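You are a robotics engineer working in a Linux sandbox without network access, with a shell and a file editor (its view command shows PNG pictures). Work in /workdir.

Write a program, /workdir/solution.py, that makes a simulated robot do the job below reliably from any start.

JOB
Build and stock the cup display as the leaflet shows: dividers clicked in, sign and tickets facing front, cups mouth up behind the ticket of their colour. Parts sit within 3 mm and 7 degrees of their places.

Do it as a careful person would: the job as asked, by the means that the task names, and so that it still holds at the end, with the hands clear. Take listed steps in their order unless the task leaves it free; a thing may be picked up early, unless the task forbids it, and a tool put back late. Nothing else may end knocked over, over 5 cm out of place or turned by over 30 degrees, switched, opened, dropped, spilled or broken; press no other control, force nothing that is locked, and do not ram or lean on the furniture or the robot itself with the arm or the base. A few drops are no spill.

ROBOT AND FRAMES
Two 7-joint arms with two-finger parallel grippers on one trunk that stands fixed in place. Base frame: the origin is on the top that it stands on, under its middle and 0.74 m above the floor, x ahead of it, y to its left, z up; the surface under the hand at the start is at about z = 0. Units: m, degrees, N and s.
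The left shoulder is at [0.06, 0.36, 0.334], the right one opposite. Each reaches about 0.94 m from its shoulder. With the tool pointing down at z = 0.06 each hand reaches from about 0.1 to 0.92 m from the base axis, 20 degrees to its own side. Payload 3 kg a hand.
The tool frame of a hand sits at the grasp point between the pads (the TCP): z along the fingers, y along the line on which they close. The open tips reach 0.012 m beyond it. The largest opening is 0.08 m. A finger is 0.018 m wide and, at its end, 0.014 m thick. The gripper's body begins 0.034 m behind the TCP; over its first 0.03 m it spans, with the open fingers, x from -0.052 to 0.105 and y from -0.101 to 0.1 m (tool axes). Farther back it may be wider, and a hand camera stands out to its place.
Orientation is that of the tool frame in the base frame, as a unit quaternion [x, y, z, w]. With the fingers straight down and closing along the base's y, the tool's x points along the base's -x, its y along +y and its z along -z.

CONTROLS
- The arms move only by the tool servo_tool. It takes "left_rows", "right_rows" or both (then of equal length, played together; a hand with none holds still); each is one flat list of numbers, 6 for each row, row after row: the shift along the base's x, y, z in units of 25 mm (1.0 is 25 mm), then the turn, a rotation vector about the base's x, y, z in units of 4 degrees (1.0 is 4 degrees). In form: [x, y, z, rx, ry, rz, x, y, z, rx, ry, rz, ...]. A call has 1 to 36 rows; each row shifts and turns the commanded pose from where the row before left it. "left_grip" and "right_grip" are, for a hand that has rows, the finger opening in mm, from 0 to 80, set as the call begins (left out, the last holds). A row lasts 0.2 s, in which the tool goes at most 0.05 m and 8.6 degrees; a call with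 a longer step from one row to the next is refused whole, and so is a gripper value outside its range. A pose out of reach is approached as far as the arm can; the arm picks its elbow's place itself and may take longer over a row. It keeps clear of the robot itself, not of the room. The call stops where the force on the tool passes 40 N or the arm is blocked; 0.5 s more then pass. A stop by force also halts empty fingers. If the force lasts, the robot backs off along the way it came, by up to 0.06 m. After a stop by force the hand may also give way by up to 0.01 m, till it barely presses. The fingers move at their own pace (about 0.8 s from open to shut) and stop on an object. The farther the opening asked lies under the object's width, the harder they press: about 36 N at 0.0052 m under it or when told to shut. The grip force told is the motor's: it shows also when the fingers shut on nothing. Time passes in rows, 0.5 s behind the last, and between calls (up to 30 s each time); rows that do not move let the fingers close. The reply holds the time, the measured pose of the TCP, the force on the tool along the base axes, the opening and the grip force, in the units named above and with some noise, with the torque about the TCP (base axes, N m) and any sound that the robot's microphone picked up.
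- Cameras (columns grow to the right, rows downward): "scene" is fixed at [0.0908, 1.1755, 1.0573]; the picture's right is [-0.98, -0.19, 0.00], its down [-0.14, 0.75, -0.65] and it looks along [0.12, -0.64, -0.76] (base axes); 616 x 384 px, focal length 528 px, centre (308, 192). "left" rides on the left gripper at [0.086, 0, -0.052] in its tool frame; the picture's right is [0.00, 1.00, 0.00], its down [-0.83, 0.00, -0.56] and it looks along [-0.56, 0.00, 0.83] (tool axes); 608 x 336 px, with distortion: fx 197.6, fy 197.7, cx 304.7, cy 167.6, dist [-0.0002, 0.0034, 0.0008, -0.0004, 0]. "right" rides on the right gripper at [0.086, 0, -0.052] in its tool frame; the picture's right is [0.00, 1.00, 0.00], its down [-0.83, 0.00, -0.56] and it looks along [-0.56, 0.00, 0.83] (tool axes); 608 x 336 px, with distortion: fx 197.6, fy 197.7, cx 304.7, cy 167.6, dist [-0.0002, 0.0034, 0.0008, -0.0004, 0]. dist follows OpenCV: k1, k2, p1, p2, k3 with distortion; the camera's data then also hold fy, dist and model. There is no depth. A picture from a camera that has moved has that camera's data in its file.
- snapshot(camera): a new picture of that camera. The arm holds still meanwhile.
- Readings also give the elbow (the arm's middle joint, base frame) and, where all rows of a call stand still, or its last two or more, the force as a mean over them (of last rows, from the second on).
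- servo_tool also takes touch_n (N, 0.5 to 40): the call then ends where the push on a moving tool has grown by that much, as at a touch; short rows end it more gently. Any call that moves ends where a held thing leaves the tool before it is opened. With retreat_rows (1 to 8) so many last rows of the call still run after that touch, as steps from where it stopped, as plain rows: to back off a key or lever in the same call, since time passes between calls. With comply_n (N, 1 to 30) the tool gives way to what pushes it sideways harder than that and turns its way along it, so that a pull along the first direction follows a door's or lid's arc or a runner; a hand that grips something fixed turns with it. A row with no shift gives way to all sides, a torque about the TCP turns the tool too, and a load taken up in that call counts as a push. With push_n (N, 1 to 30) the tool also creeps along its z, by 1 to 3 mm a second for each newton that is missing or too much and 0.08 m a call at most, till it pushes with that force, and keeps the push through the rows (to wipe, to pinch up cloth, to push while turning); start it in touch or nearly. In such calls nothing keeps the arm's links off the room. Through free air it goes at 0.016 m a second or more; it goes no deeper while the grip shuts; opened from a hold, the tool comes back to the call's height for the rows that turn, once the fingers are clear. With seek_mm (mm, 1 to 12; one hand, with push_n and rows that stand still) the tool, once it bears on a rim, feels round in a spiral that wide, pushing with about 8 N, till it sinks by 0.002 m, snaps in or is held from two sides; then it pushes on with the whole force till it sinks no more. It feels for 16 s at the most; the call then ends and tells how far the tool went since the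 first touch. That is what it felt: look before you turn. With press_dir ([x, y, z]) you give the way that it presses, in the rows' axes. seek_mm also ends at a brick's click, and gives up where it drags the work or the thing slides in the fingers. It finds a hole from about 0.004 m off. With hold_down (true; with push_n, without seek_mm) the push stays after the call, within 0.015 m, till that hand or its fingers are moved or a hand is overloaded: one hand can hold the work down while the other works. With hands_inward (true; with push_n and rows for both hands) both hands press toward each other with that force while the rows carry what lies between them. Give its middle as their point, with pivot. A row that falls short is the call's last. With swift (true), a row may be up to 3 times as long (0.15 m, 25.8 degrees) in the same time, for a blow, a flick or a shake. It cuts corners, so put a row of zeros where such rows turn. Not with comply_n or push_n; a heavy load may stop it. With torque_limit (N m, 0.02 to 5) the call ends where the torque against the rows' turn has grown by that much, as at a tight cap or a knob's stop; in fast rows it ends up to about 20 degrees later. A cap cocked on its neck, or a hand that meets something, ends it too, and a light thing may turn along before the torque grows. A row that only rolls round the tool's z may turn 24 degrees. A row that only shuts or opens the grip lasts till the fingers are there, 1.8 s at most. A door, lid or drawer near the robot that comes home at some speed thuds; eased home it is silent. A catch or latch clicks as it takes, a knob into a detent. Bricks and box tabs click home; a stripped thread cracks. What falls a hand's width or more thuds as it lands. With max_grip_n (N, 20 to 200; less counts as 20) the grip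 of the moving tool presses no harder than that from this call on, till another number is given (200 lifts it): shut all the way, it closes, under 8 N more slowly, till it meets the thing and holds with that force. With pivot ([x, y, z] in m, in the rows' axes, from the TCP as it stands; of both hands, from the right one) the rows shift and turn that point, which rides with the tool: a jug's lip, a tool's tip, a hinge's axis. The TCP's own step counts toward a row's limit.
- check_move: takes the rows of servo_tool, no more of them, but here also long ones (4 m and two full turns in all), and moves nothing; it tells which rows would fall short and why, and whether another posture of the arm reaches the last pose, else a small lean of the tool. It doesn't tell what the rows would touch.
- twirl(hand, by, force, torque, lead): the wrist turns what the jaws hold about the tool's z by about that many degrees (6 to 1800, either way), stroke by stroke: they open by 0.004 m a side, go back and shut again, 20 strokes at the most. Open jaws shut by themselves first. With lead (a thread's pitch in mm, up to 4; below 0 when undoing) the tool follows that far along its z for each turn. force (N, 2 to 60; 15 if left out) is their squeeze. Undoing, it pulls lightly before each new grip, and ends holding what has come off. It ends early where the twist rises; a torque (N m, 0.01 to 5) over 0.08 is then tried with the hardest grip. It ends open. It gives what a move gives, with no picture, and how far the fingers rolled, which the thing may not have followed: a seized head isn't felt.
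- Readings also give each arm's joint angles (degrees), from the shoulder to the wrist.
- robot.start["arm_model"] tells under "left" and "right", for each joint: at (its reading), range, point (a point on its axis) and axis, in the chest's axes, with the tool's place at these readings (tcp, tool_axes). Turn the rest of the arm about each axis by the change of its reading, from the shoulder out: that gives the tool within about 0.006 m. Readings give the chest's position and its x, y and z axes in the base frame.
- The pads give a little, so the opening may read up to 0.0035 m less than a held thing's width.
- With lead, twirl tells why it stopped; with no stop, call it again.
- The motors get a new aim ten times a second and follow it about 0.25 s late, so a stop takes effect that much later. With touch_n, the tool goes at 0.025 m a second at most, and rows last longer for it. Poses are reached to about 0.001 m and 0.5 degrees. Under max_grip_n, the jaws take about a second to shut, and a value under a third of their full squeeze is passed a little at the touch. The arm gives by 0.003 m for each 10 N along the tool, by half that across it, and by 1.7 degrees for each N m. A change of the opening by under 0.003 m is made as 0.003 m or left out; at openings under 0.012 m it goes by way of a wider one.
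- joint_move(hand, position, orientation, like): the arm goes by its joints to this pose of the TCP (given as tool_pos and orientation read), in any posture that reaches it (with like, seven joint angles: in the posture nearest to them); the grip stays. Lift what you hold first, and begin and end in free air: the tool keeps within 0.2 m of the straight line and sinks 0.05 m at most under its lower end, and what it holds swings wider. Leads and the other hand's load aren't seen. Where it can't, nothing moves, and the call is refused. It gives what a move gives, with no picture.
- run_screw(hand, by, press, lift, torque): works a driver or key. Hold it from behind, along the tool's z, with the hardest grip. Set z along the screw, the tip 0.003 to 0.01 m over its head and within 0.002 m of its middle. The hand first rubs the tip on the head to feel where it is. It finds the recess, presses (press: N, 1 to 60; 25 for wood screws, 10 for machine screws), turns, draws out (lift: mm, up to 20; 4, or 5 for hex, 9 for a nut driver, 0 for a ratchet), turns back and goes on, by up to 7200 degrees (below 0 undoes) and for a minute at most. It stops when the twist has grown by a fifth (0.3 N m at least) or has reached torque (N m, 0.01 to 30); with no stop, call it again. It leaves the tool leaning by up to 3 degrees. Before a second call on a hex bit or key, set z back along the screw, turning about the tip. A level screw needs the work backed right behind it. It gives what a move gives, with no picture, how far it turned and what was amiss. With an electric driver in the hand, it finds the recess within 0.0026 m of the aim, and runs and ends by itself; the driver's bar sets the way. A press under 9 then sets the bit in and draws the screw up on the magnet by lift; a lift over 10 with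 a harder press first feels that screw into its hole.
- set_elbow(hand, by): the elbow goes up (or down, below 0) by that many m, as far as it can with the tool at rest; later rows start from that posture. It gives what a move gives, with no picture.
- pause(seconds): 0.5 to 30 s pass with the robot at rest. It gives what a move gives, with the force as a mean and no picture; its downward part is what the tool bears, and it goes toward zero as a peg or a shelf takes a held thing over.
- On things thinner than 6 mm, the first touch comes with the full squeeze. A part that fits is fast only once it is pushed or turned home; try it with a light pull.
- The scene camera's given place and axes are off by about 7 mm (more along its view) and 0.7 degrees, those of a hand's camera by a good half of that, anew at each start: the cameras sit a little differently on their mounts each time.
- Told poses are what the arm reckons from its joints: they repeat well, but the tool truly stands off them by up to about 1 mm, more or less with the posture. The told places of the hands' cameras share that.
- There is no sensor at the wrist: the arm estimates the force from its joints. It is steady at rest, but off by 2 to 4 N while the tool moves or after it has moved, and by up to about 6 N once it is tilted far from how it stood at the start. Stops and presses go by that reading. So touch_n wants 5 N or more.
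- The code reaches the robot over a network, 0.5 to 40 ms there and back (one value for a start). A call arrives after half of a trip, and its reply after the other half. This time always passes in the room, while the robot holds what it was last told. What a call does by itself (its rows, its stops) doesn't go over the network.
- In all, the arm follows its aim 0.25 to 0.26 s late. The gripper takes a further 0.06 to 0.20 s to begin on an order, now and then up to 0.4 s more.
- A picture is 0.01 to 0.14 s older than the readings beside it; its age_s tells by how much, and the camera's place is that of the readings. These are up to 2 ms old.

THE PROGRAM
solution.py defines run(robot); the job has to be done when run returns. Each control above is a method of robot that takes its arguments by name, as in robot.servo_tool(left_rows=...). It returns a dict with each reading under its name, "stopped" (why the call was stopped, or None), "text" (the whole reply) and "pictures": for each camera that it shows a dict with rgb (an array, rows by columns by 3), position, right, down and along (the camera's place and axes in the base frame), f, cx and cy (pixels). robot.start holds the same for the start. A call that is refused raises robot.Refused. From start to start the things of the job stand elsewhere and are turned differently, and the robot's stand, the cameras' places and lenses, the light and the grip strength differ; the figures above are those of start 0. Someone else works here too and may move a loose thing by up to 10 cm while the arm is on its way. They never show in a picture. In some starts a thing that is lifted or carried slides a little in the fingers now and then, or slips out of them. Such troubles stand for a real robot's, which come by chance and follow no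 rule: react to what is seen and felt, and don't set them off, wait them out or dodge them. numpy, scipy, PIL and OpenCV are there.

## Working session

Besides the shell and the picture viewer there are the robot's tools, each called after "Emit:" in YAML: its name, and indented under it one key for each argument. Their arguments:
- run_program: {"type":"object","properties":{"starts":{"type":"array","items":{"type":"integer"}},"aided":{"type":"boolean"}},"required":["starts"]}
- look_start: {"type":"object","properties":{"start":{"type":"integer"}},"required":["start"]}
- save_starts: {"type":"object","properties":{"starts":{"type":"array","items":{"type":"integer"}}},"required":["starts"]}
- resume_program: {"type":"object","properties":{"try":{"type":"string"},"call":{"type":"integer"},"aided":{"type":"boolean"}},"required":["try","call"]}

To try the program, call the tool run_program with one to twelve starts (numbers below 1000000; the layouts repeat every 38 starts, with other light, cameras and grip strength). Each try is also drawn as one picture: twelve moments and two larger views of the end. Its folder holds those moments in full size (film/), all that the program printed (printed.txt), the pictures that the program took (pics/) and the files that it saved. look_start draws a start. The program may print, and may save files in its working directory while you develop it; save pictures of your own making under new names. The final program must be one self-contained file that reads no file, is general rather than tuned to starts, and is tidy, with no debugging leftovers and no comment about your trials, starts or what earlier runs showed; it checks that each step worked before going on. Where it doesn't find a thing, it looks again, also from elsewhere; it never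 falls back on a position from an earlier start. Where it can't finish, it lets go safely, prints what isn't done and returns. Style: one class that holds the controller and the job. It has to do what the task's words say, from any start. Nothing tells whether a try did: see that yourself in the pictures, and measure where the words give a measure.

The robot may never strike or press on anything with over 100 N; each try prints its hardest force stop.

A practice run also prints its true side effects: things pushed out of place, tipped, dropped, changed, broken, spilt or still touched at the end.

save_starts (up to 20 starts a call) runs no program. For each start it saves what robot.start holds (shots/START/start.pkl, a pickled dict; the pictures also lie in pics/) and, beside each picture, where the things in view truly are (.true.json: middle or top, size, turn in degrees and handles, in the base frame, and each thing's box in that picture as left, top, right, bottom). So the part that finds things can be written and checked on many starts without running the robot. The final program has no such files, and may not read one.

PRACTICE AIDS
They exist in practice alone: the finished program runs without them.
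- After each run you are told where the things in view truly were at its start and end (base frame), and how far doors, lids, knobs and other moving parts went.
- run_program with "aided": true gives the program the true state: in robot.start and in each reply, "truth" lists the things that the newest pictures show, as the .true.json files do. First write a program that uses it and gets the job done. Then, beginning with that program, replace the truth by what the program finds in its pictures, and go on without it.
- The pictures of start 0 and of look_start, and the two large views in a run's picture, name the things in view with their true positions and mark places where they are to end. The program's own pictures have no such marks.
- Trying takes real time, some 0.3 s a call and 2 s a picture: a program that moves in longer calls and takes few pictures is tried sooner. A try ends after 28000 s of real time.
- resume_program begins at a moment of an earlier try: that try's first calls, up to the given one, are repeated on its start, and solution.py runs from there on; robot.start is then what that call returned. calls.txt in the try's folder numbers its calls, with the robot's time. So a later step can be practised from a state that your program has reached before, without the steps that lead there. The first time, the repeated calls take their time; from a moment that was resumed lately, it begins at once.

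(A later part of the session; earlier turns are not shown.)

View /workdir/tmp/m.png

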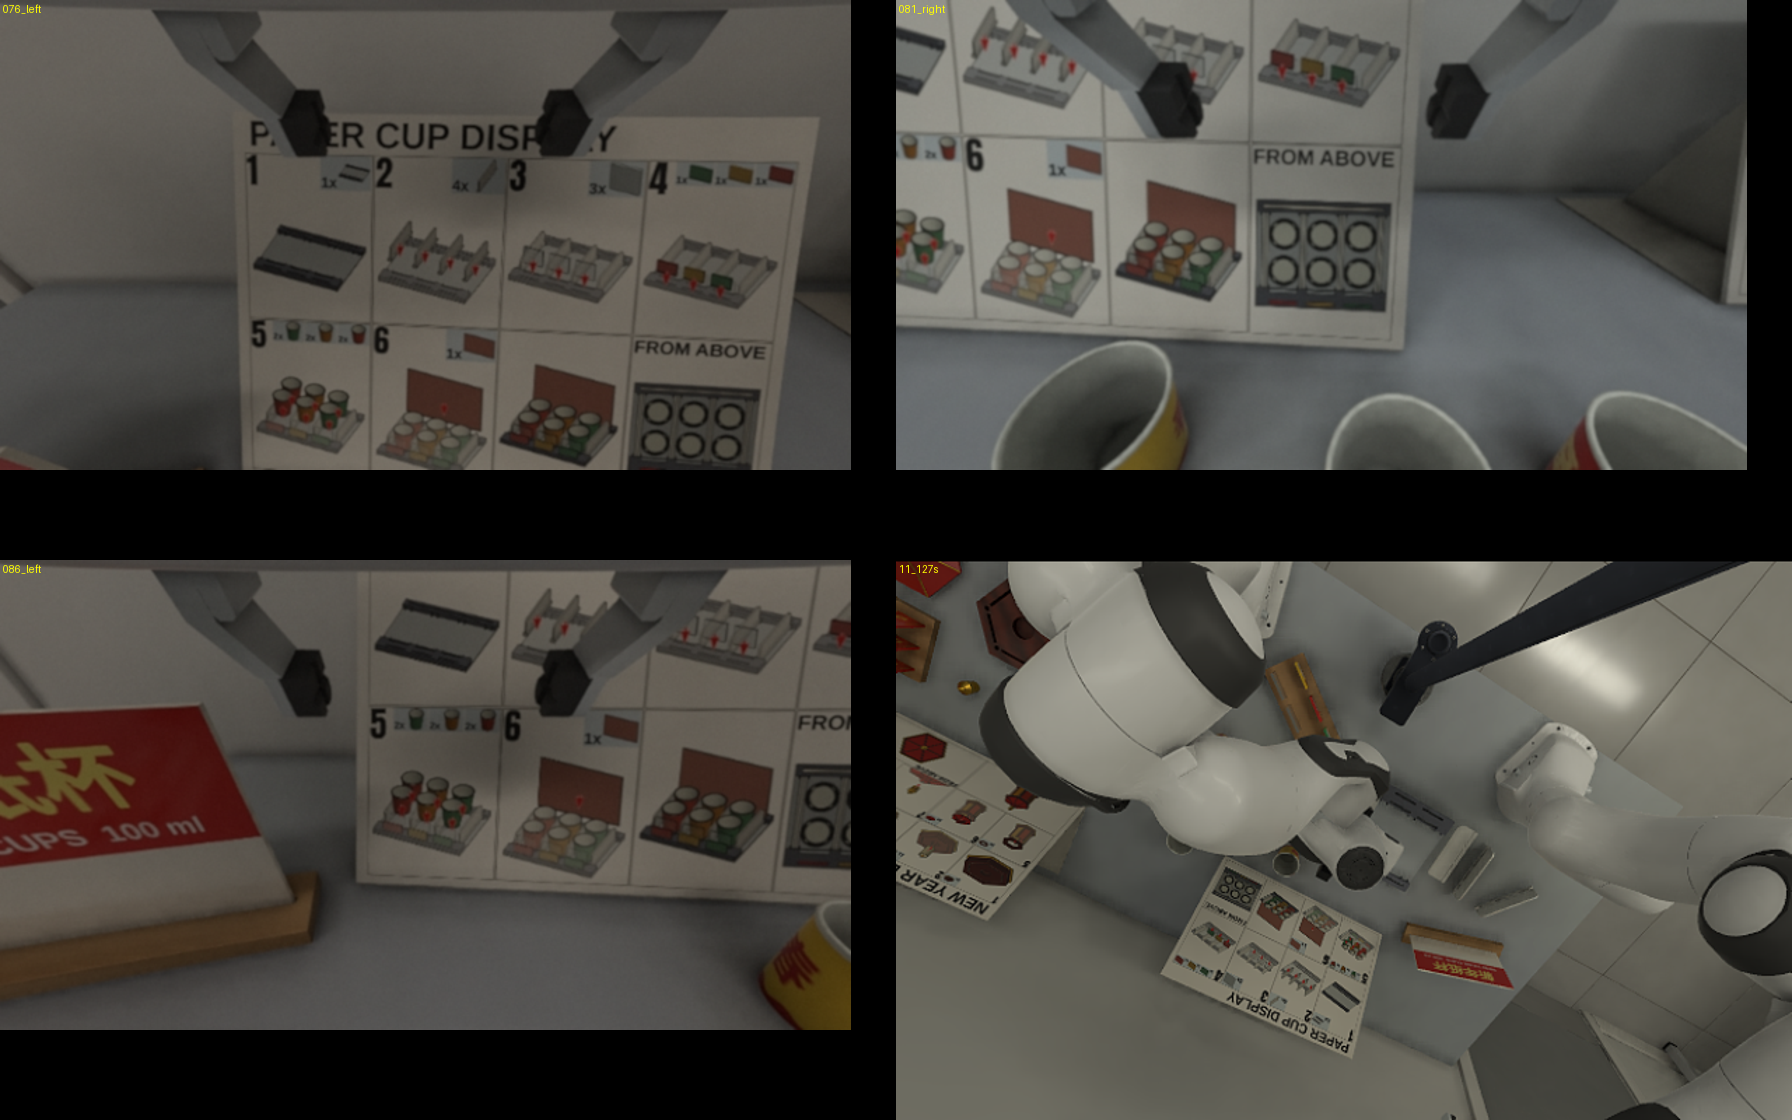

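```bash
cd /workdir && for s in 14 17; do awk '/^\[/{d=($3=="divider")} d' runs/030_start$s/log.txt | grep -v -E 'seen|held' | sed 's/  */ /g; s/the force on the tool.*//; s/w 3\..//' | awk '/^\[/{print; n=0; next} {n++; if(n>4) print}' | cut -c1-90; done; grep -h -B1 snap runs/026_start6/log.txt runs/021_start1/log.txt | cut -c1-80
```

```text
[96s 133r] divider [349. 459.8] l w4 lean12 at[25,0,14] op20 to [301.9 24.1] side1 c1.3
 [ 2.1 -0.4 3.3] rot [-0.1 -0.2 0.1] F [-2 2 0]  
 [ 1.8 0.5 11.3] rot [-0. -0.2 0. ] F [-2 3 2]  
 [ 1.8 0.6 12.4] rot [ 0. -0.3 0.1] F [-5 11 18]  ['heard: snap']
 [ 1.7 0.8 12.3] rot [ 0. -0.4 0.1] F [-2 10 3]  
 placed ? 
[134s 198r] divider [311.3 417.3] l w4 lean24 at[25,0,14] op20 to [302. 94.1] side1 c1.4
 [ 2. -0.1 3.3] rot [-0. -0.3 -0.1] F [-4 1 1]  
 [ 1.8 0.7 10.7] rot [-0. -0.3 0. ] F [-2 1 2]  
 [ 2.3 0.3 12.3] rot [-0.1 0.2 0. ] F [-6 3 18]  
 [ 2.3 0.1 12.2] rot [-0.1 0.1 0. ] F [-9 4 25]  
 [ 1.8 0.7 12.7] rot [-0.1 -0.1 0. ] F [-12 7 30]  ['heard: snap']
 [ 1.8 0.8 12.5] rot [-0.1 -0.2 0. ] F [-4 4 2]  
 placed [-0.0,0.9,0.0] y0 t0 
[173s 255r] divider [317.5 376.3] r w4 lean0 at[25,0,14] op20 to [302.2 164.1] side1 c1.0
 [0.4 0.3 2.9] rot [ 0.1 -0.2 0.2] F [0 2 1]  
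 [ 0.3 0.8 11.5] rot [ 0.1 -0.1 0.2] F [2 2 2]  ): 
 [ 0.4 0.7 12.4] rot [-0.1 0.3 -0.1] F [ 1 0 13]  
 [ 0.3 0.9 12.6] rot [-0. 0.3 -0.1] F [ 2 0 15]  
 [ 0.4 1. 12.5] rot [-0.1 0.1 -0.1] F [ 0 -2 20]  
 [ 0.4 1.3 12.4] rot [-0. 0. 0.] F [-1 -5 25]  
 [ 0.5 0.3 12.1] rot [0.1 0. 0.1] F [4 5 0]  
 placed [0.8,0.9,1.0] y0 t0 
[216s 327r] divider [278.3 310.8] r w4 lean0 at[25,0,14] op20 to [302.3 234.1] side1 c0.4
 [0.8 0. 3.2] rot [0.2 0.2 0. ] F [ 2 1 -1]  
 [ 0.7 0.8 12.4] rot [-0.1 0.3 0.1] F [2 1 0]  ): 
 [ 1. 1.2 12.3] rot [ 0.2 -0.1 -0.1] F [ 1 -2 10]  
 [ 0.5 0.7 12.6] rot [ 0.2 -0.6 -0.1] F [-1 -5 15]  ['heard: snap']
 [ 0.5 0.5 12.6] rot [ 0.1 -0.6 -0.1] F [ 3 4 -2]  
 placed [0.7,0.9,0.0] y0 t0 
[98s 136r] divider [267.4 407.2] l w4 lean0 at[25,0,14] op20 to [302.3 23.6] side1 c1.8
 [ 2. -0.2 4.3] rot [0.2 0.1 0.1] F [-1 0 1]  
 [1.7 0.7 6.3] rot [0.3 0. 0.1] F [1 1 2]  
 [ 2.2 0.5 12. ] rot [0.1 0.1 0.1] F [-2 6 4]  
 [ 2.2 0.5 12.2] rot [0.1 0.2 0.1] F [-3 7 9]  
 [ 2.3 0.4 12.5] rot [-0. 0.2 0.1] F [-3 6 14]  
 [ 2.4 0.5 12.4] rot [ 0. -0. 0.2] F [-1 8 20]  
 [ 2.3 0.5 12.1] rot [-0.1 -0. 0.2] F [2 5 3]  
 placed [0.7,1.4,1.0] y0 t0 
[147s 211r] divider [282. 481.1] l w4 lean0 at[25,0,14] op20 to [302.4 93.6] side1 c1.9
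 [ 0.8 -0.1 3.3] rot [0.3 0.3 0. ] F [ 0 -1 1]  
 [ 0.6 0.9 12.4] rot [0.3 0.5 0. ] F [0 1 2]  
 [ 1.1 0.5 12.5] rot [0.1 0. 0. ] F [-5 7 21]  
 [ 1.1 0.4 12.6] rot [ 0.1 -0.2 0. ] F [-6 8 28]  
 [ 1.1 0.4 13.4] rot [ 0.1 -0.3 0. ] F [-5 10 29]  
 [ 1. 0.9 16.7] rot [ 0. -0.2 0. ] F [-5 11 26]  ['heard: snap']
 [ 0.9 1. 16.6] rot [ 0. -0.2 0. ] F [0 7 2]  
 placed ? 
[200s 295r] divider [252.6 352. ] r w4 lean0 at[25,0,14] op20 to [302.6 163.6] side1 c1.1
 [0.2 0.1 2.8] rot [-0.1 -0.2 0. ] F [-3 1 1]  
 [-0.3 -0. 4. ] rot [-0.1 -0. -0.1] F [-1 2 -1]  : 
 [-0.2 0.9 8.5] rot [ 0.1 -0.2 0. ] F [-1 1 1]  
 [-0.5 1. 11.4] rot [ 0.1 -0.1 0. ] F [0 2 2]  
 [-0.4 1.2 12. ] rot [0.1 0. 0. ] F [-1 0 6]  
 [-0. 1. 12.1] rot [-0. 0.1 -0.1] F [-1 0 7]  
 [-0.1 1.1 11.9] rot [0.1 0. 0. ] F [-1 2 2]  
 placed [-0.6,1.4,1.0] y0 t0 
[244s 356r] divider [245.9 295.2] r w4 lean0 at[25,0,14] op20 to [302.7 233.6] side1 c0.5
 [-0.6 0.4 3.2] rot [ 0.1 -0.2 0. ] F [-2 2 1]  
 [-0.8 1. 11.4] rot [ 0.3 -0.1 0.1] F [-2 3 0]  ): 
 [-0.4 0.8 12.6] rot [0.2 0.3 0.1] F [-2 4 11]  
 [-0.3 0.9 12.7] rot [0.1 0.3 0.1] F [-3 3 14]  
 [-0.2 1.2 12.6] rot [0.1 0.2 0.1] F [-4 1 18]  
 [-0.3 1.2 12.1] rot [ 0. -0.1 0. ] F [-3 -1 21]  
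 [-0.2 0.6 11.9] rot [0.1 0. 0.1] F [ 0 8 -1]  
 placed [-0.7,1.4,1.0] y0 t0 
    [ 0.6 -0.2 11.5] rot [0.1 0.  0.1] F [-2  6 13] w 3.6   
    [ 0.3  0.1 12. ] rot [-0.1 -0.2  0.1] F [-4 10 17] w 3.6   ['heard: snap']
--
    [ 1.4  0.1 12.3] rot [0.  0.2 0. ] F [-2 -1 15] w 3.6   
    [ 1.1  0.2 12.8] rot [ 0.  -0.2  0. ] F [-5 -1 15] w 3.6   ['heard: snap']
--
    [ 0.4 -0.2 12. ] rot [0.2 0.3 0.1] F [-1  2  2] w 3.6   the force on the too
    [ 0.2  0.2 13.2] rot [-0.2  0.2  0.2] F [-2 10 16] w 3.6   ['heard: snap']
--
    [ 0.4  0.1 12.1] rot [ 0.1  0.2 -0. ] F [ 2 -1  2] w 3.5   the force on the 
    [ 0.5  0.1 12.9] rot [-0.1 -0.1 -0.1] F [-2 -2 20] w 3.5   ['heard: snap']
--
    [ 0.4  0.4 12.4] rot [0.  0.2 0. ] F [ 0 -1  3] w 3.5   the force on the too
    [-0.   0.3 13.5] rot [ 0.1  0.1 -0. ] F [-10  -2  31] w 3.5   ['heard: snap'
--
    [ 1.8  0.9 11.4] rot [ 0.2  0.5 -0.1] F [-4 -5 16] w 3.4   
    [ 1.5  0.8 11.8] rot [0.3 0.  0.1] F [-6 -8 18] w 3.4   ['heard: snap']
```

```bash
cd /workdir && wc -l src/*.py dev.py probe.py && cat src/a_geom.py src/b_model.py
```

```text
  259 src/a_geom.py
  103 src/b_model.py
   87 src/c_grasp.py
  385 src/d_sight.py
  209 src/e_motion.py
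  141 src/f_look.py
  166 src/g_handle.py
  149 src/h_insert.py
   24 src/i_job.py
   74 dev.py
   62 probe.py
 1659 total
"""Builds and stocks the paper cup display with two arms and their hand cameras.

Poses are 4 x 4 matrices in the base frame, lengths are in metres. A flat part's own frame has
x along its length, y out of its printed face and z up.
"""
import functools
import itertools
from types import SimpleNamespace

import cv2
import numpy as np
from scipy import fft, ndimage
from scipy.optimize import least_squares
from scipy.spatial.transform import Rotation

MM = 0.001
FAR = 0.03
HANDS = ("left", "right")
OTHER = {"left": "right", "right": "left"}


# ---------------------------------------------------------------- poses

def frame(position=(0, 0, 0), rotation=np.eye(3)):
    pose = np.eye(4)
    pose[:3, :3], pose[:3, 3] = rotation, position
    return pose


def shift(x=0.0, y=0.0, z=0.0):
    return frame((x, y, z))


def turn(axis, degrees):
    return frame(rotation=Rotation.from_euler(axis, degrees, degrees=True).as_matrix())


def planar(x, y, yaw, z=0.0):
    return shift(x, y, z) @ turn("z", yaw)


def yaw_of(pose):
    return np.degrees(np.arctan2(pose[1, 0], pose[0, 0]))


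def inverse(pose):
    return frame(-pose[:3, :3].T @ pose[:3, 3], pose[:3, :3].T)


def apply(pose, points):
    return np.asarray(points) @ pose[:3, :3].T + pose[:3, 3]


def step_between(start, end):
    """The shift and the rotation vector (degrees) that lead from one pose to another."""
    spin = Rotation.from_matrix(end[:3, :3] @ start[:3, :3].T).as_rotvec(degrees=True)
    return end[:3, 3] - start[:3, 3], spin


def nudged(pose, change):
    """The pose shifted and turned (radians) along its own axes."""
    return pose @ frame(change[:3], Rotation.from_rotvec(change[3:6]).as_matrix())


def dot(a, b):
    return (a * b).sum(-1)


def cross(a, b):
    return a[..., (1, 2, 0)] * b[..., (2, 0, 1)] - a[..., (2, 0, 1)] * b[..., (1, 2, 0)]


def norm(a):
    return np.sqrt(dot(a, a))


def unit(a):
    return a / np.maximum(norm(a), 1e-12)[..., None]


DOWN = turn("y", 180)


# ---------------------------------------------------------------- the arms

# Modified Denavit-Hartenberg rows (a, d, twist in quarter turns) of the right arm, which the left mirrors.
LINKS = ((0, 0.333, 0), (0, 0, -1), (0, 0.316, 1), (0.0825, 0, 1),
         (-0.0825, 0.384, -1), (0, 0, 1), (0.088, 0, 1), (0, 0.207, 0))
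ARM_BASE = np.array([0.06, -0.36, 0.001])
MIRROR = {"right": np.ones(3), "left": np.array([1.0, -1.0, 1.0])}
HAND_MOUNT = np.radians(225)
READING_SIGN = np.array([1, 1, 1, -1, 1, -1, 1])
READING_ZERO = np.array([0, 0, 0, 0, 0, 180, 45])
JOINT_LOW = np.radians([-164, -99, -164, -174, -164, 1, -164])
JOINT_HIGH = np.radians([164, 99, 164, -6, 164, 213, 164])
JOINT_LEVER = np.array([0.8, 0.8, 0.5, 0.5, 0.25, 0.25, 0.15])
RAISED = np.radians([0, -25, 0, -115, 0, 90, 45])

# Spheres that fill the links: link, centre in its frame, radius.
LINK_SPHERES = np.array([
    (0, 0, -.08, 0, .06), (0, 0, -.03, 0, .06), (0, 0, 0, -.12, .06), (0, 0, 0, -.17, .06),
    (0, 0, -.025, -.07, .06), (1, 0, 0, .03, .06), (1, 0, 0, .08, .06), (1, 0, -.12, 0, .06),
    (1, 0, -.17, 0, .06), (1, 0, -.07, .025, .06), (2, 0, 0, -.06, .05), (2, 0, 0, -.1, .06),
    (2, .08, .06, 0, .055), (2, .08, .02, 0, .055), (2, .04, .03, -.035, .055), (3, 0, 0, .02, .055),
    (3, 0, 0, .06, .055), (3, -.08, .095, 0, .06), (3, -.08, .06, 0, .055), (3, -.04, .035, .03, .055),
    (4, 0, .055, 0, .052), (4, 0, .075, 0, .052), (4, 0, 0, -.22, .06), (4, 0, .05, -.18, .05),
    (4, 0, .075, -.14, .035), (4, 0, .082, -.11, .033), (4, 0, .087, -.08, .033), (4, 0, .09, -.05, .035),
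    (5, 0, 0, 0, .055), (5, .088, .035, 0, .05), (5, .088, -.01, 0, .05), (5, .045, 0, 0, .05),
    (6, 0, 0, .08, .048), (6, .045, .045, .083, .028)])
SPHERE_LINK = LINK_SPHERES[:, 0].astype(int)

# Spheres that fill the gripper's body, its side box and the camera: centre in the tool frame, radius.
BODY_SPHERES = np.array(
    [(0, y, z, .021) for y in np.linspace(-.081, .081, 9) for z in (-.055, -.082)]
    + [(x, y, -.044, .010) for y in np.linspace(-.088, .088, 13) for x in (-.008, .008)]
    + [(-.040, y, z, .014) for y in np.linspace(-.034, .034, 5) for z in (-.049, -.066)]
    + [(x, y, -.045, .006) for x in (-.014, .014) for y in (-.096, .096)]
    + [(-.048, y, -.043, .005) for y in (-.039, .039)]
    + [(.090, y, -.058, .021) for y in (-.004, .004)]
    + [(0, 0, -.09, .033), (.04, 0, -.077, .012), (.06, 0, -.069, .012)])

# Spheres that fill one finger, measured from its pad.
FINGER_SPHERES = np.array(
    [(x, y, .008, .004) for x in (-.005, .005) for y in (.004, .010)]
    + [(x, y, z, r) for x in (-.002, .002) for y, z, r in (
        (.007, .002, .007), (.007, -.004, .007), (.0105, -.014, .008), (.014, -.022, .009), (.018, -.03, .01))])


def hand_spheres(opening):
    finger = FINGER_SPHERES + (0, opening / 2, 0, 0)
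    return np.vstack([BODY_SPHERES, finger, finger * (1, -1, 1, 1)])


LINK_OFFSETS = np.array([turn("x", 90 * twist) @ shift(a, 0, d) for a, d, twist in LINKS])


def link_frames(hand, joints):
    """Axes and origins of the seven links and the tool for each row of joint angles."""
    angles = np.c_[np.atleast_2d(joints), np.full(np.size(joints) // 7, -HAND_MOUNT)].T[..., None]
    cos, sin, mirror = np.cos(angles), np.sin(angles), MIRROR[hand]
    poses = np.repeat(LINK_OFFSETS[:, None], angles.shape[1], 1)
    x, y = LINK_OFFSETS[:, None, :, 0], LINK_OFFSETS[:, None, :, 1]
    poses[..., 0], poses[..., 1] = cos * x + sin * y, cos * y - sin * x
    for link in range(1, 8):
        poses[link] = poses[link - 1] @ poses[link]
    poses = poses.swapaxes(0, 1)
    axes = poses[..., :3, :3] * mirror[:, None]
    axes[:, -1] *= mirror
    return axes, (poses[..., :3, 3] + ARM_BASE) * mirror


def tool_pose(hand, joints):
    axes, origins = link_frames(hand, joints)
    return frame(origins[0, -1], axes[0, -1])


def arm_spheres(hand, joints, on_tool):
    """Centres (posture, sphere, 3) and radii of the links' spheres and of those riding on the tool."""
    axes, origins = link_frames(hand, joints)
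    links = origins[:, SPHERE_LINK] + np.einsum("nkij,kj->nki", axes[:, SPHERE_LINK], LINK_SPHERES[:, 1:4])
    riding = origins[:, -1:] + on_tool[:, :3] @ axes[:, -1].transpose(0, 2, 1)
    return np.concatenate([links, riding], 1), np.r_[LINK_SPHERES[:, 4], on_tool[:, 3]]


def limit_gap(joints):
    return np.minimum(joints - JOINT_LOW, JOINT_HIGH - joints).min(-1)


def postures(hand, pose, count=140):
    """Joint angles that reach the tool pose, solved in closed form for a range of last joint angles."""
    mirror = MIRROR[hand]
    position, axes = pose[:3, 3] * mirror, pose[:3, :3] * mirror[:, None] * mirror
    q7 = np.linspace(JOINT_LOW[6], JOINT_HIGH[6], count)
    roll = (q7 - HAND_MOUNT)[:, None]
    x6, y6 = np.cos(roll) * axes[:, 0] - np.sin(roll) * axes[:, 1], -axes[:, 2]
    y5 = -cross(x6, y6)
    to_shoulder = ARM_BASE + (0, 0, 0.333) - position - 0.207 * y6 + 0.088 * x6
    upper, fore = np.hypot(0.316, 0.0825), np.hypot(0.384, 0.0825)
    along_x, along_y = dot(to_shoulder, x6), dot(to_shoulder, y6)
    with np.errstate(invalid="ignore"):
        q4 = np.arccos((upper ** 2 + fore ** 2 - dot(to_shoulder, to_shoulder)) / (2 * upper * fore))
        q4 -= np.pi + np.arctan2(0.0825, 0.316) + np.arctan2(0.0825, 0.384)
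        c4, s4 = np.cos(q4), np.sin(q4)
        side = np.sign(0.0825 - 0.0825 * c4 - 0.316 * s4)
        spread = np.arccos((0.0825 * s4 - 0.316 * c4 - 0.384) / np.hypot(along_x, along_y))
    found = []
    for wrist, shoulder in itertools.product((1, -1), repeat=2):
        q6 = (np.arctan2(along_x, along_y) + wrist * spread + 0.5) % (2 * np.pi) - 0.5
        c6, s6 = np.cos(q6)[:, None], np.sin(q6)[:, None]
        x5, z5 = c6 * x6 - s6 * y6, s6 * x6 + c6 * y6
        q5 = np.arctan2(-dot(to_shoulder, y5) * side, dot(to_shoulder, x5) * side)
        x4 = np.cos(q5)[:, None] * x5 - np.sin(q5)[:, None] * y5
        x3, z3 = c4[:, None] * x4 - s4[:, None] * z5, s4[:, None] * x4 + c4[:, None] * z5
        q2 = shoulder * np.arccos(np.clip(z3[:, 2], -1, 1))
        q1 = np.arctan2(shoulder * z3[:, 1], shoulder * z3[:, 0])
        z2 = np.stack([-np.sin(q1), np.cos(q1), 0 * q1], 1)
        q3 = np.arctan2(dot(x3, z2), dot(x3, cross(z2, z3)))
        found.append(np.stack([q1, q2, q3, q4, q5, q6, q7], 1))
    found = np.vstack(found)
    return found[limit_gap(found) > 0.02]


def follow(hand, joints, goal, steps=2):
    """Where each posture ends when its tool goes straight to the goal, and whether it gets there."""
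    joints = np.array(joints, ndmin=2)
    sign = MIRROR[hand][1]
    for left in [*range(steps, 0, -1), 1, 1]:
        axes, origins = link_frames(hand, joints)
        spin = cross(axes[:, -1].swapaxes(1, 2), goal[:3, :3].T).sum(1) / 2
        error = np.hstack([goal[:3, 3] - origins[:, -1], 0.3 * spin])
        pivots = sign * axes[:, :7, :, 2]
        jacobian = np.concatenate([cross(pivots, origins[:, -1:] - origins[:, :7]), 0.3 * pivots], 2)
        damped = jacobian.transpose(0, 2, 1) @ jacobian + 1e-4 * np.eye(6)
        joints = joints + (jacobian @ np.linalg.solve(damped, error[..., None] / left))[..., 0]
    return joints, norm(error) < 0.5 * MM


# ---------------------------------------------------------------- distances

def solid(pose, half, rounding=0.0):
    """A box whose upright edges may be rounded, as one row of numbers that ends with its bounds."""
    extent = np.abs(pose[:3, :3]) @ half
    return np.r_[inverse(pose)[:3].ravel(), half, rounding, pose[:3, 3] - extent, pose[:3, 3] + extent]


def post(x, y, bottom, top, radius):
    return solid(shift(x, y, (bottom + top) / 2), (radius, radius, (top - bottom) / 2), radius)


def solid_gaps(centres, radii, solids):
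    """The gap between each sphere and the nearest solid, up to FAR."""
    solids, flat = np.asarray(solids), centres.reshape(-1, 3)
    sizes = np.broadcast_to(radii, centres.shape[:-1]).ravel()
    near = np.ones((len(flat), len(solids)), bool)
    for axis in range(3):
        along = flat[:, axis, None]
        near &= (along + (sizes + FAR)[:, None] > solids[:, 16 + axis])
        near &= (along - (sizes + FAR)[:, None] < solids[:, 19 + axis])
    sphere, which = np.nonzero(near)
    rows = solids[which]
    to_local, rounding = rows[:, :12].reshape(-1, 3, 4), rows[:, 15]
    local = np.einsum("nij,nj->ni", to_local[..., :3], flat[sphere]) + to_local[..., 3]
    x, y, z = (np.abs(local) - rows[:, 12:15]).T
    x, y = x + rounding, y + rounding
    level = np.hypot(np.maximum(x, 0), np.maximum(y, 0)) + np.minimum(np.maximum(x, y), 0) - rounding
    distance = np.hypot(np.maximum(level, 0), np.maximum(z, 0)) + np.minimum(np.maximum(level, z), 0)
    gaps = np.full(len(flat), FAR)
    np.minimum.at(gaps, sphere, distance - sizes[sphere])
    return gaps.reshape(centres.shape[:-1])


def sphere_gaps(centres, radii, others, other_radii):
    """The least gap between two sets of spheres, for each posture."""
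    centres, others = centres.astype(np.float32), others.astype(np.float32)
    squares = dot(centres, centres)[..., None] + dot(others, others)[..., None, :]
    squares -= 2 * centres @ np.swapaxes(others, -1, -2)
    gaps = np.sqrt(np.maximum(squares, 0)) - (radii[:, None] + other_radii).astype(np.float32)
    return gaps.min((-1, -2), initial=FAR)


# ---------------------------------------------------------------- the room and the kit

TABLE = solid(shift(0.4, 0, -0.5), (2, 2, 0.5))
WALLS = [solid(shift(1.33, 0, 0), (0.5, 2, 2)), solid(shift(-0.95, 0, 0), (0.5, 2, 2)),
         solid(shift(0, 1.5, 0), (2, 0.45, 2)), solid(shift(0, -1.5, 0), (2, 0.45, 2))]
BENCH = (0.05, -0.6), (0.66, 0.9)
NOT_YET_SEEN = [solid(shift(0.4, 0, 0), (2, 2, 0.16)), solid(shift(1.08, 0, 0), (0.5, 2, 0.28))]
LOW_THINGS = solid(shift(0.4, 0, 0), (2, 2, 0.055))
# The arms' feet and the mast between them, with the berth that the arms keep from them.
ROBOT_SOLIDS = np.array(
    [post(0.06, y, -0.1, 0.16, 0.1) for y in (-0.36, 0.36)]
    + [solid(shift(-0.03, y, 0), (0.09, 0.12, 0.145), 0.03) for y in (-0.36, 0.36)]
    + [post(0, 0, -0.1, 0.07, 0.053), solid(shift(-0.016, 0, 0.087), (0.099, 0.032, 0.023)),
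       solid(shift(0, 0, 0.1) @ turn("y", -12.5) @ shift(z=0.5), (0.03, 0.03, 0.5), 0.03)])
ARM_MARGIN = 0.015
TRAVEL_MARGIN = 0.015

SIZE = {"divider": np.array([140, 4, 46]) * MM, "stop": np.array([52, 5, 50]) * MM,
        "ticket": np.array([52, 5, 36]) * MM, "sign": np.array([220, 4, 150]) * MM,
        "cup": np.array([58, 58, 60]) * MM}
SEAT, SLOT_DEPTH = 6 * MM, 13 * MM
LANES = {"red": 70 * MM, "yellow": 0.0, "green": -70 * MM}
DIVIDER_ROWS = np.array([-105, -35, 35, 105]) * MM
SLOT_ROW = {"ticket": -98 * MM, "stop": -76 * MM, "sign": 81 * MM}
CUP_ROWS = (-35 * MM, 35 * MM)
KIT = {"divider": 4, "stop": 3, "ticket": 3, "cup": 6, "sign": 1}
RACK_SLOTS = {kind: [shift(x * MM, y * MM, 5 * MM + SIZE[kind][2] / 2) for x in (-68, 0, 68)]
              for kind, y in (("ticket", 24), ("stop", -24))}
LIFT = {"divider": 0.07, "stop": 0.06, "ticket": 0.06, "cup": 0.08, "sign": 0.08}
BACK_OFF = 0.07
ENTRY_PITCH = {"divider": 6.5, "stop": 6.5, "ticket": 6.5, "sign": 4.5}
ENTRY_INSET = 3.5 * MM

# What each kind of thing fills, as boxes in its own frame: centre, half size and rounding in mm.
SHAPES = {
    "divider": [((0, 0, 0), (70, 2, 23), 0), ((0, 0, -17), (70, 6, 6), 0)],
    "stop": [((0, 0, 0), (26, 2.5, 25), 0)],
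    "ticket": [((0, 0, 0), (26, 2.5, 18), 0)],
    "sign": [((0, 0, 0), (110, 2, 75), 0)],
    "cup": [((0, 0, 0), (29, 29, 30), 29)],
    "tray": [((0, 0, 3), (75, 123, 3), 0), ((-88.5, 0, 10), (18.5, 123, 10), 0),
             ((81.5, 0, 10), (11.5, 123, 10), 0)],
    "rack": [((0, 0, 9), (104, 42, 9), 0)],
    "holder": [((0, 0, 9), (121, 25, 9), 0)],
}


def thing(kind, pose, colour=None, stand=None):
    return SimpleNamespace(kind=kind, pose=pose, colour=colour, place=None, stand=stand, home=pose)


def places_in(tray):
    """Where the leaflet puts each part, in the order of its steps."""
    spots = [("divider", None, 0, y, 0) for y in DIVIDER_ROWS]
    spots += [("stop", None, SLOT_ROW["stop"], y, 90) for y in LANES.values()]
    spots += [("ticket", colour, SLOT_ROW["ticket"], y, 90) for colour, y in LANES.items()]
    spots += [("cup", colour, x, y, 0) for x in CUP_ROWS for colour, y in LANES.items()]
    spots += [("sign", None, SLOT_ROW["sign"], 0, 90)]
    return [SimpleNamespace(kind=kind, colour=colour, lane=y, slotted=kind != "cup", item=None,
                            pose=tray @ planar(x, y, yaw, SEAT + SIZE[kind][2] / 2))
            for kind, colour, x, y, yaw in spots]


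def pitched(kind, side, along, across, sink, pitch):
    """A part's pose in the frame of its place, one lower corner leading and `sink` below the slot's lip."""
    corner = SIZE[kind] / 2 * (side, 0, -1)
    return (frame(corner + (side * along, across, SLOT_DEPTH)) @ turn("y", side * pitch)
            @ shift(z=-sink) @ frame(-corner))


def slot_offsets(kind, side, pose):
    """The `along`, `across` and `sink` of a pitched pose."""
    corner = SIZE[kind] / 2 * (side, 0, -1)
    offset = apply(pose, corner) - corner
    sink = (SLOT_DEPTH - offset[2]) / pose[2, 2]
    crossing = offset + sink * pose[:3, 2]
    return side * crossing[0], crossing[1], sink


def solids_of(item):
    return [solid(item.pose @ frame(np.array(centre) * MM), np.array(half) * MM, rounding * MM)
            for centre, half, rounding in SHAPES[item.kind]]


def leaflet_solid(foot):
    return solid(foot @ turn("x", 28) @ shift(0, -0.08, 0.155), (0.22, 0.085, 0.16))


def part_spheres(kind, pose):
    """Spheres that fill a part."""
    if kind == "rack":
        grid = [(x, y, 0.012) for x in np.linspace(-0.095, 0.095, 15) for y in (-0.033, 0.033)]
        return np.c_[apply(pose, grid), np.full(len(grid), 0.011)]
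    if kind == "cup":
        return np.c_[apply(pose, [(0, 0, -0.006), (0, 0, 0.012)]), (0.03, 0.032)]
    length, _, height = SIZE[kind] / 2 - 5 * MM
    xs, zs = (np.linspace(-half, half, int(half / 0.011) + 2) for half in (length, height))
    grid = [(x, 0, z) for x in xs for z in zs]
    return np.c_[apply(pose, grid), np.full(len(grid), 7 * MM)]


CAMERA = frame((0.086, 0, -0.052), unit(np.array([[0, 1, 0], [-0.829, 0, -0.559], [-0.559, 0, 0.829]])).T)
```

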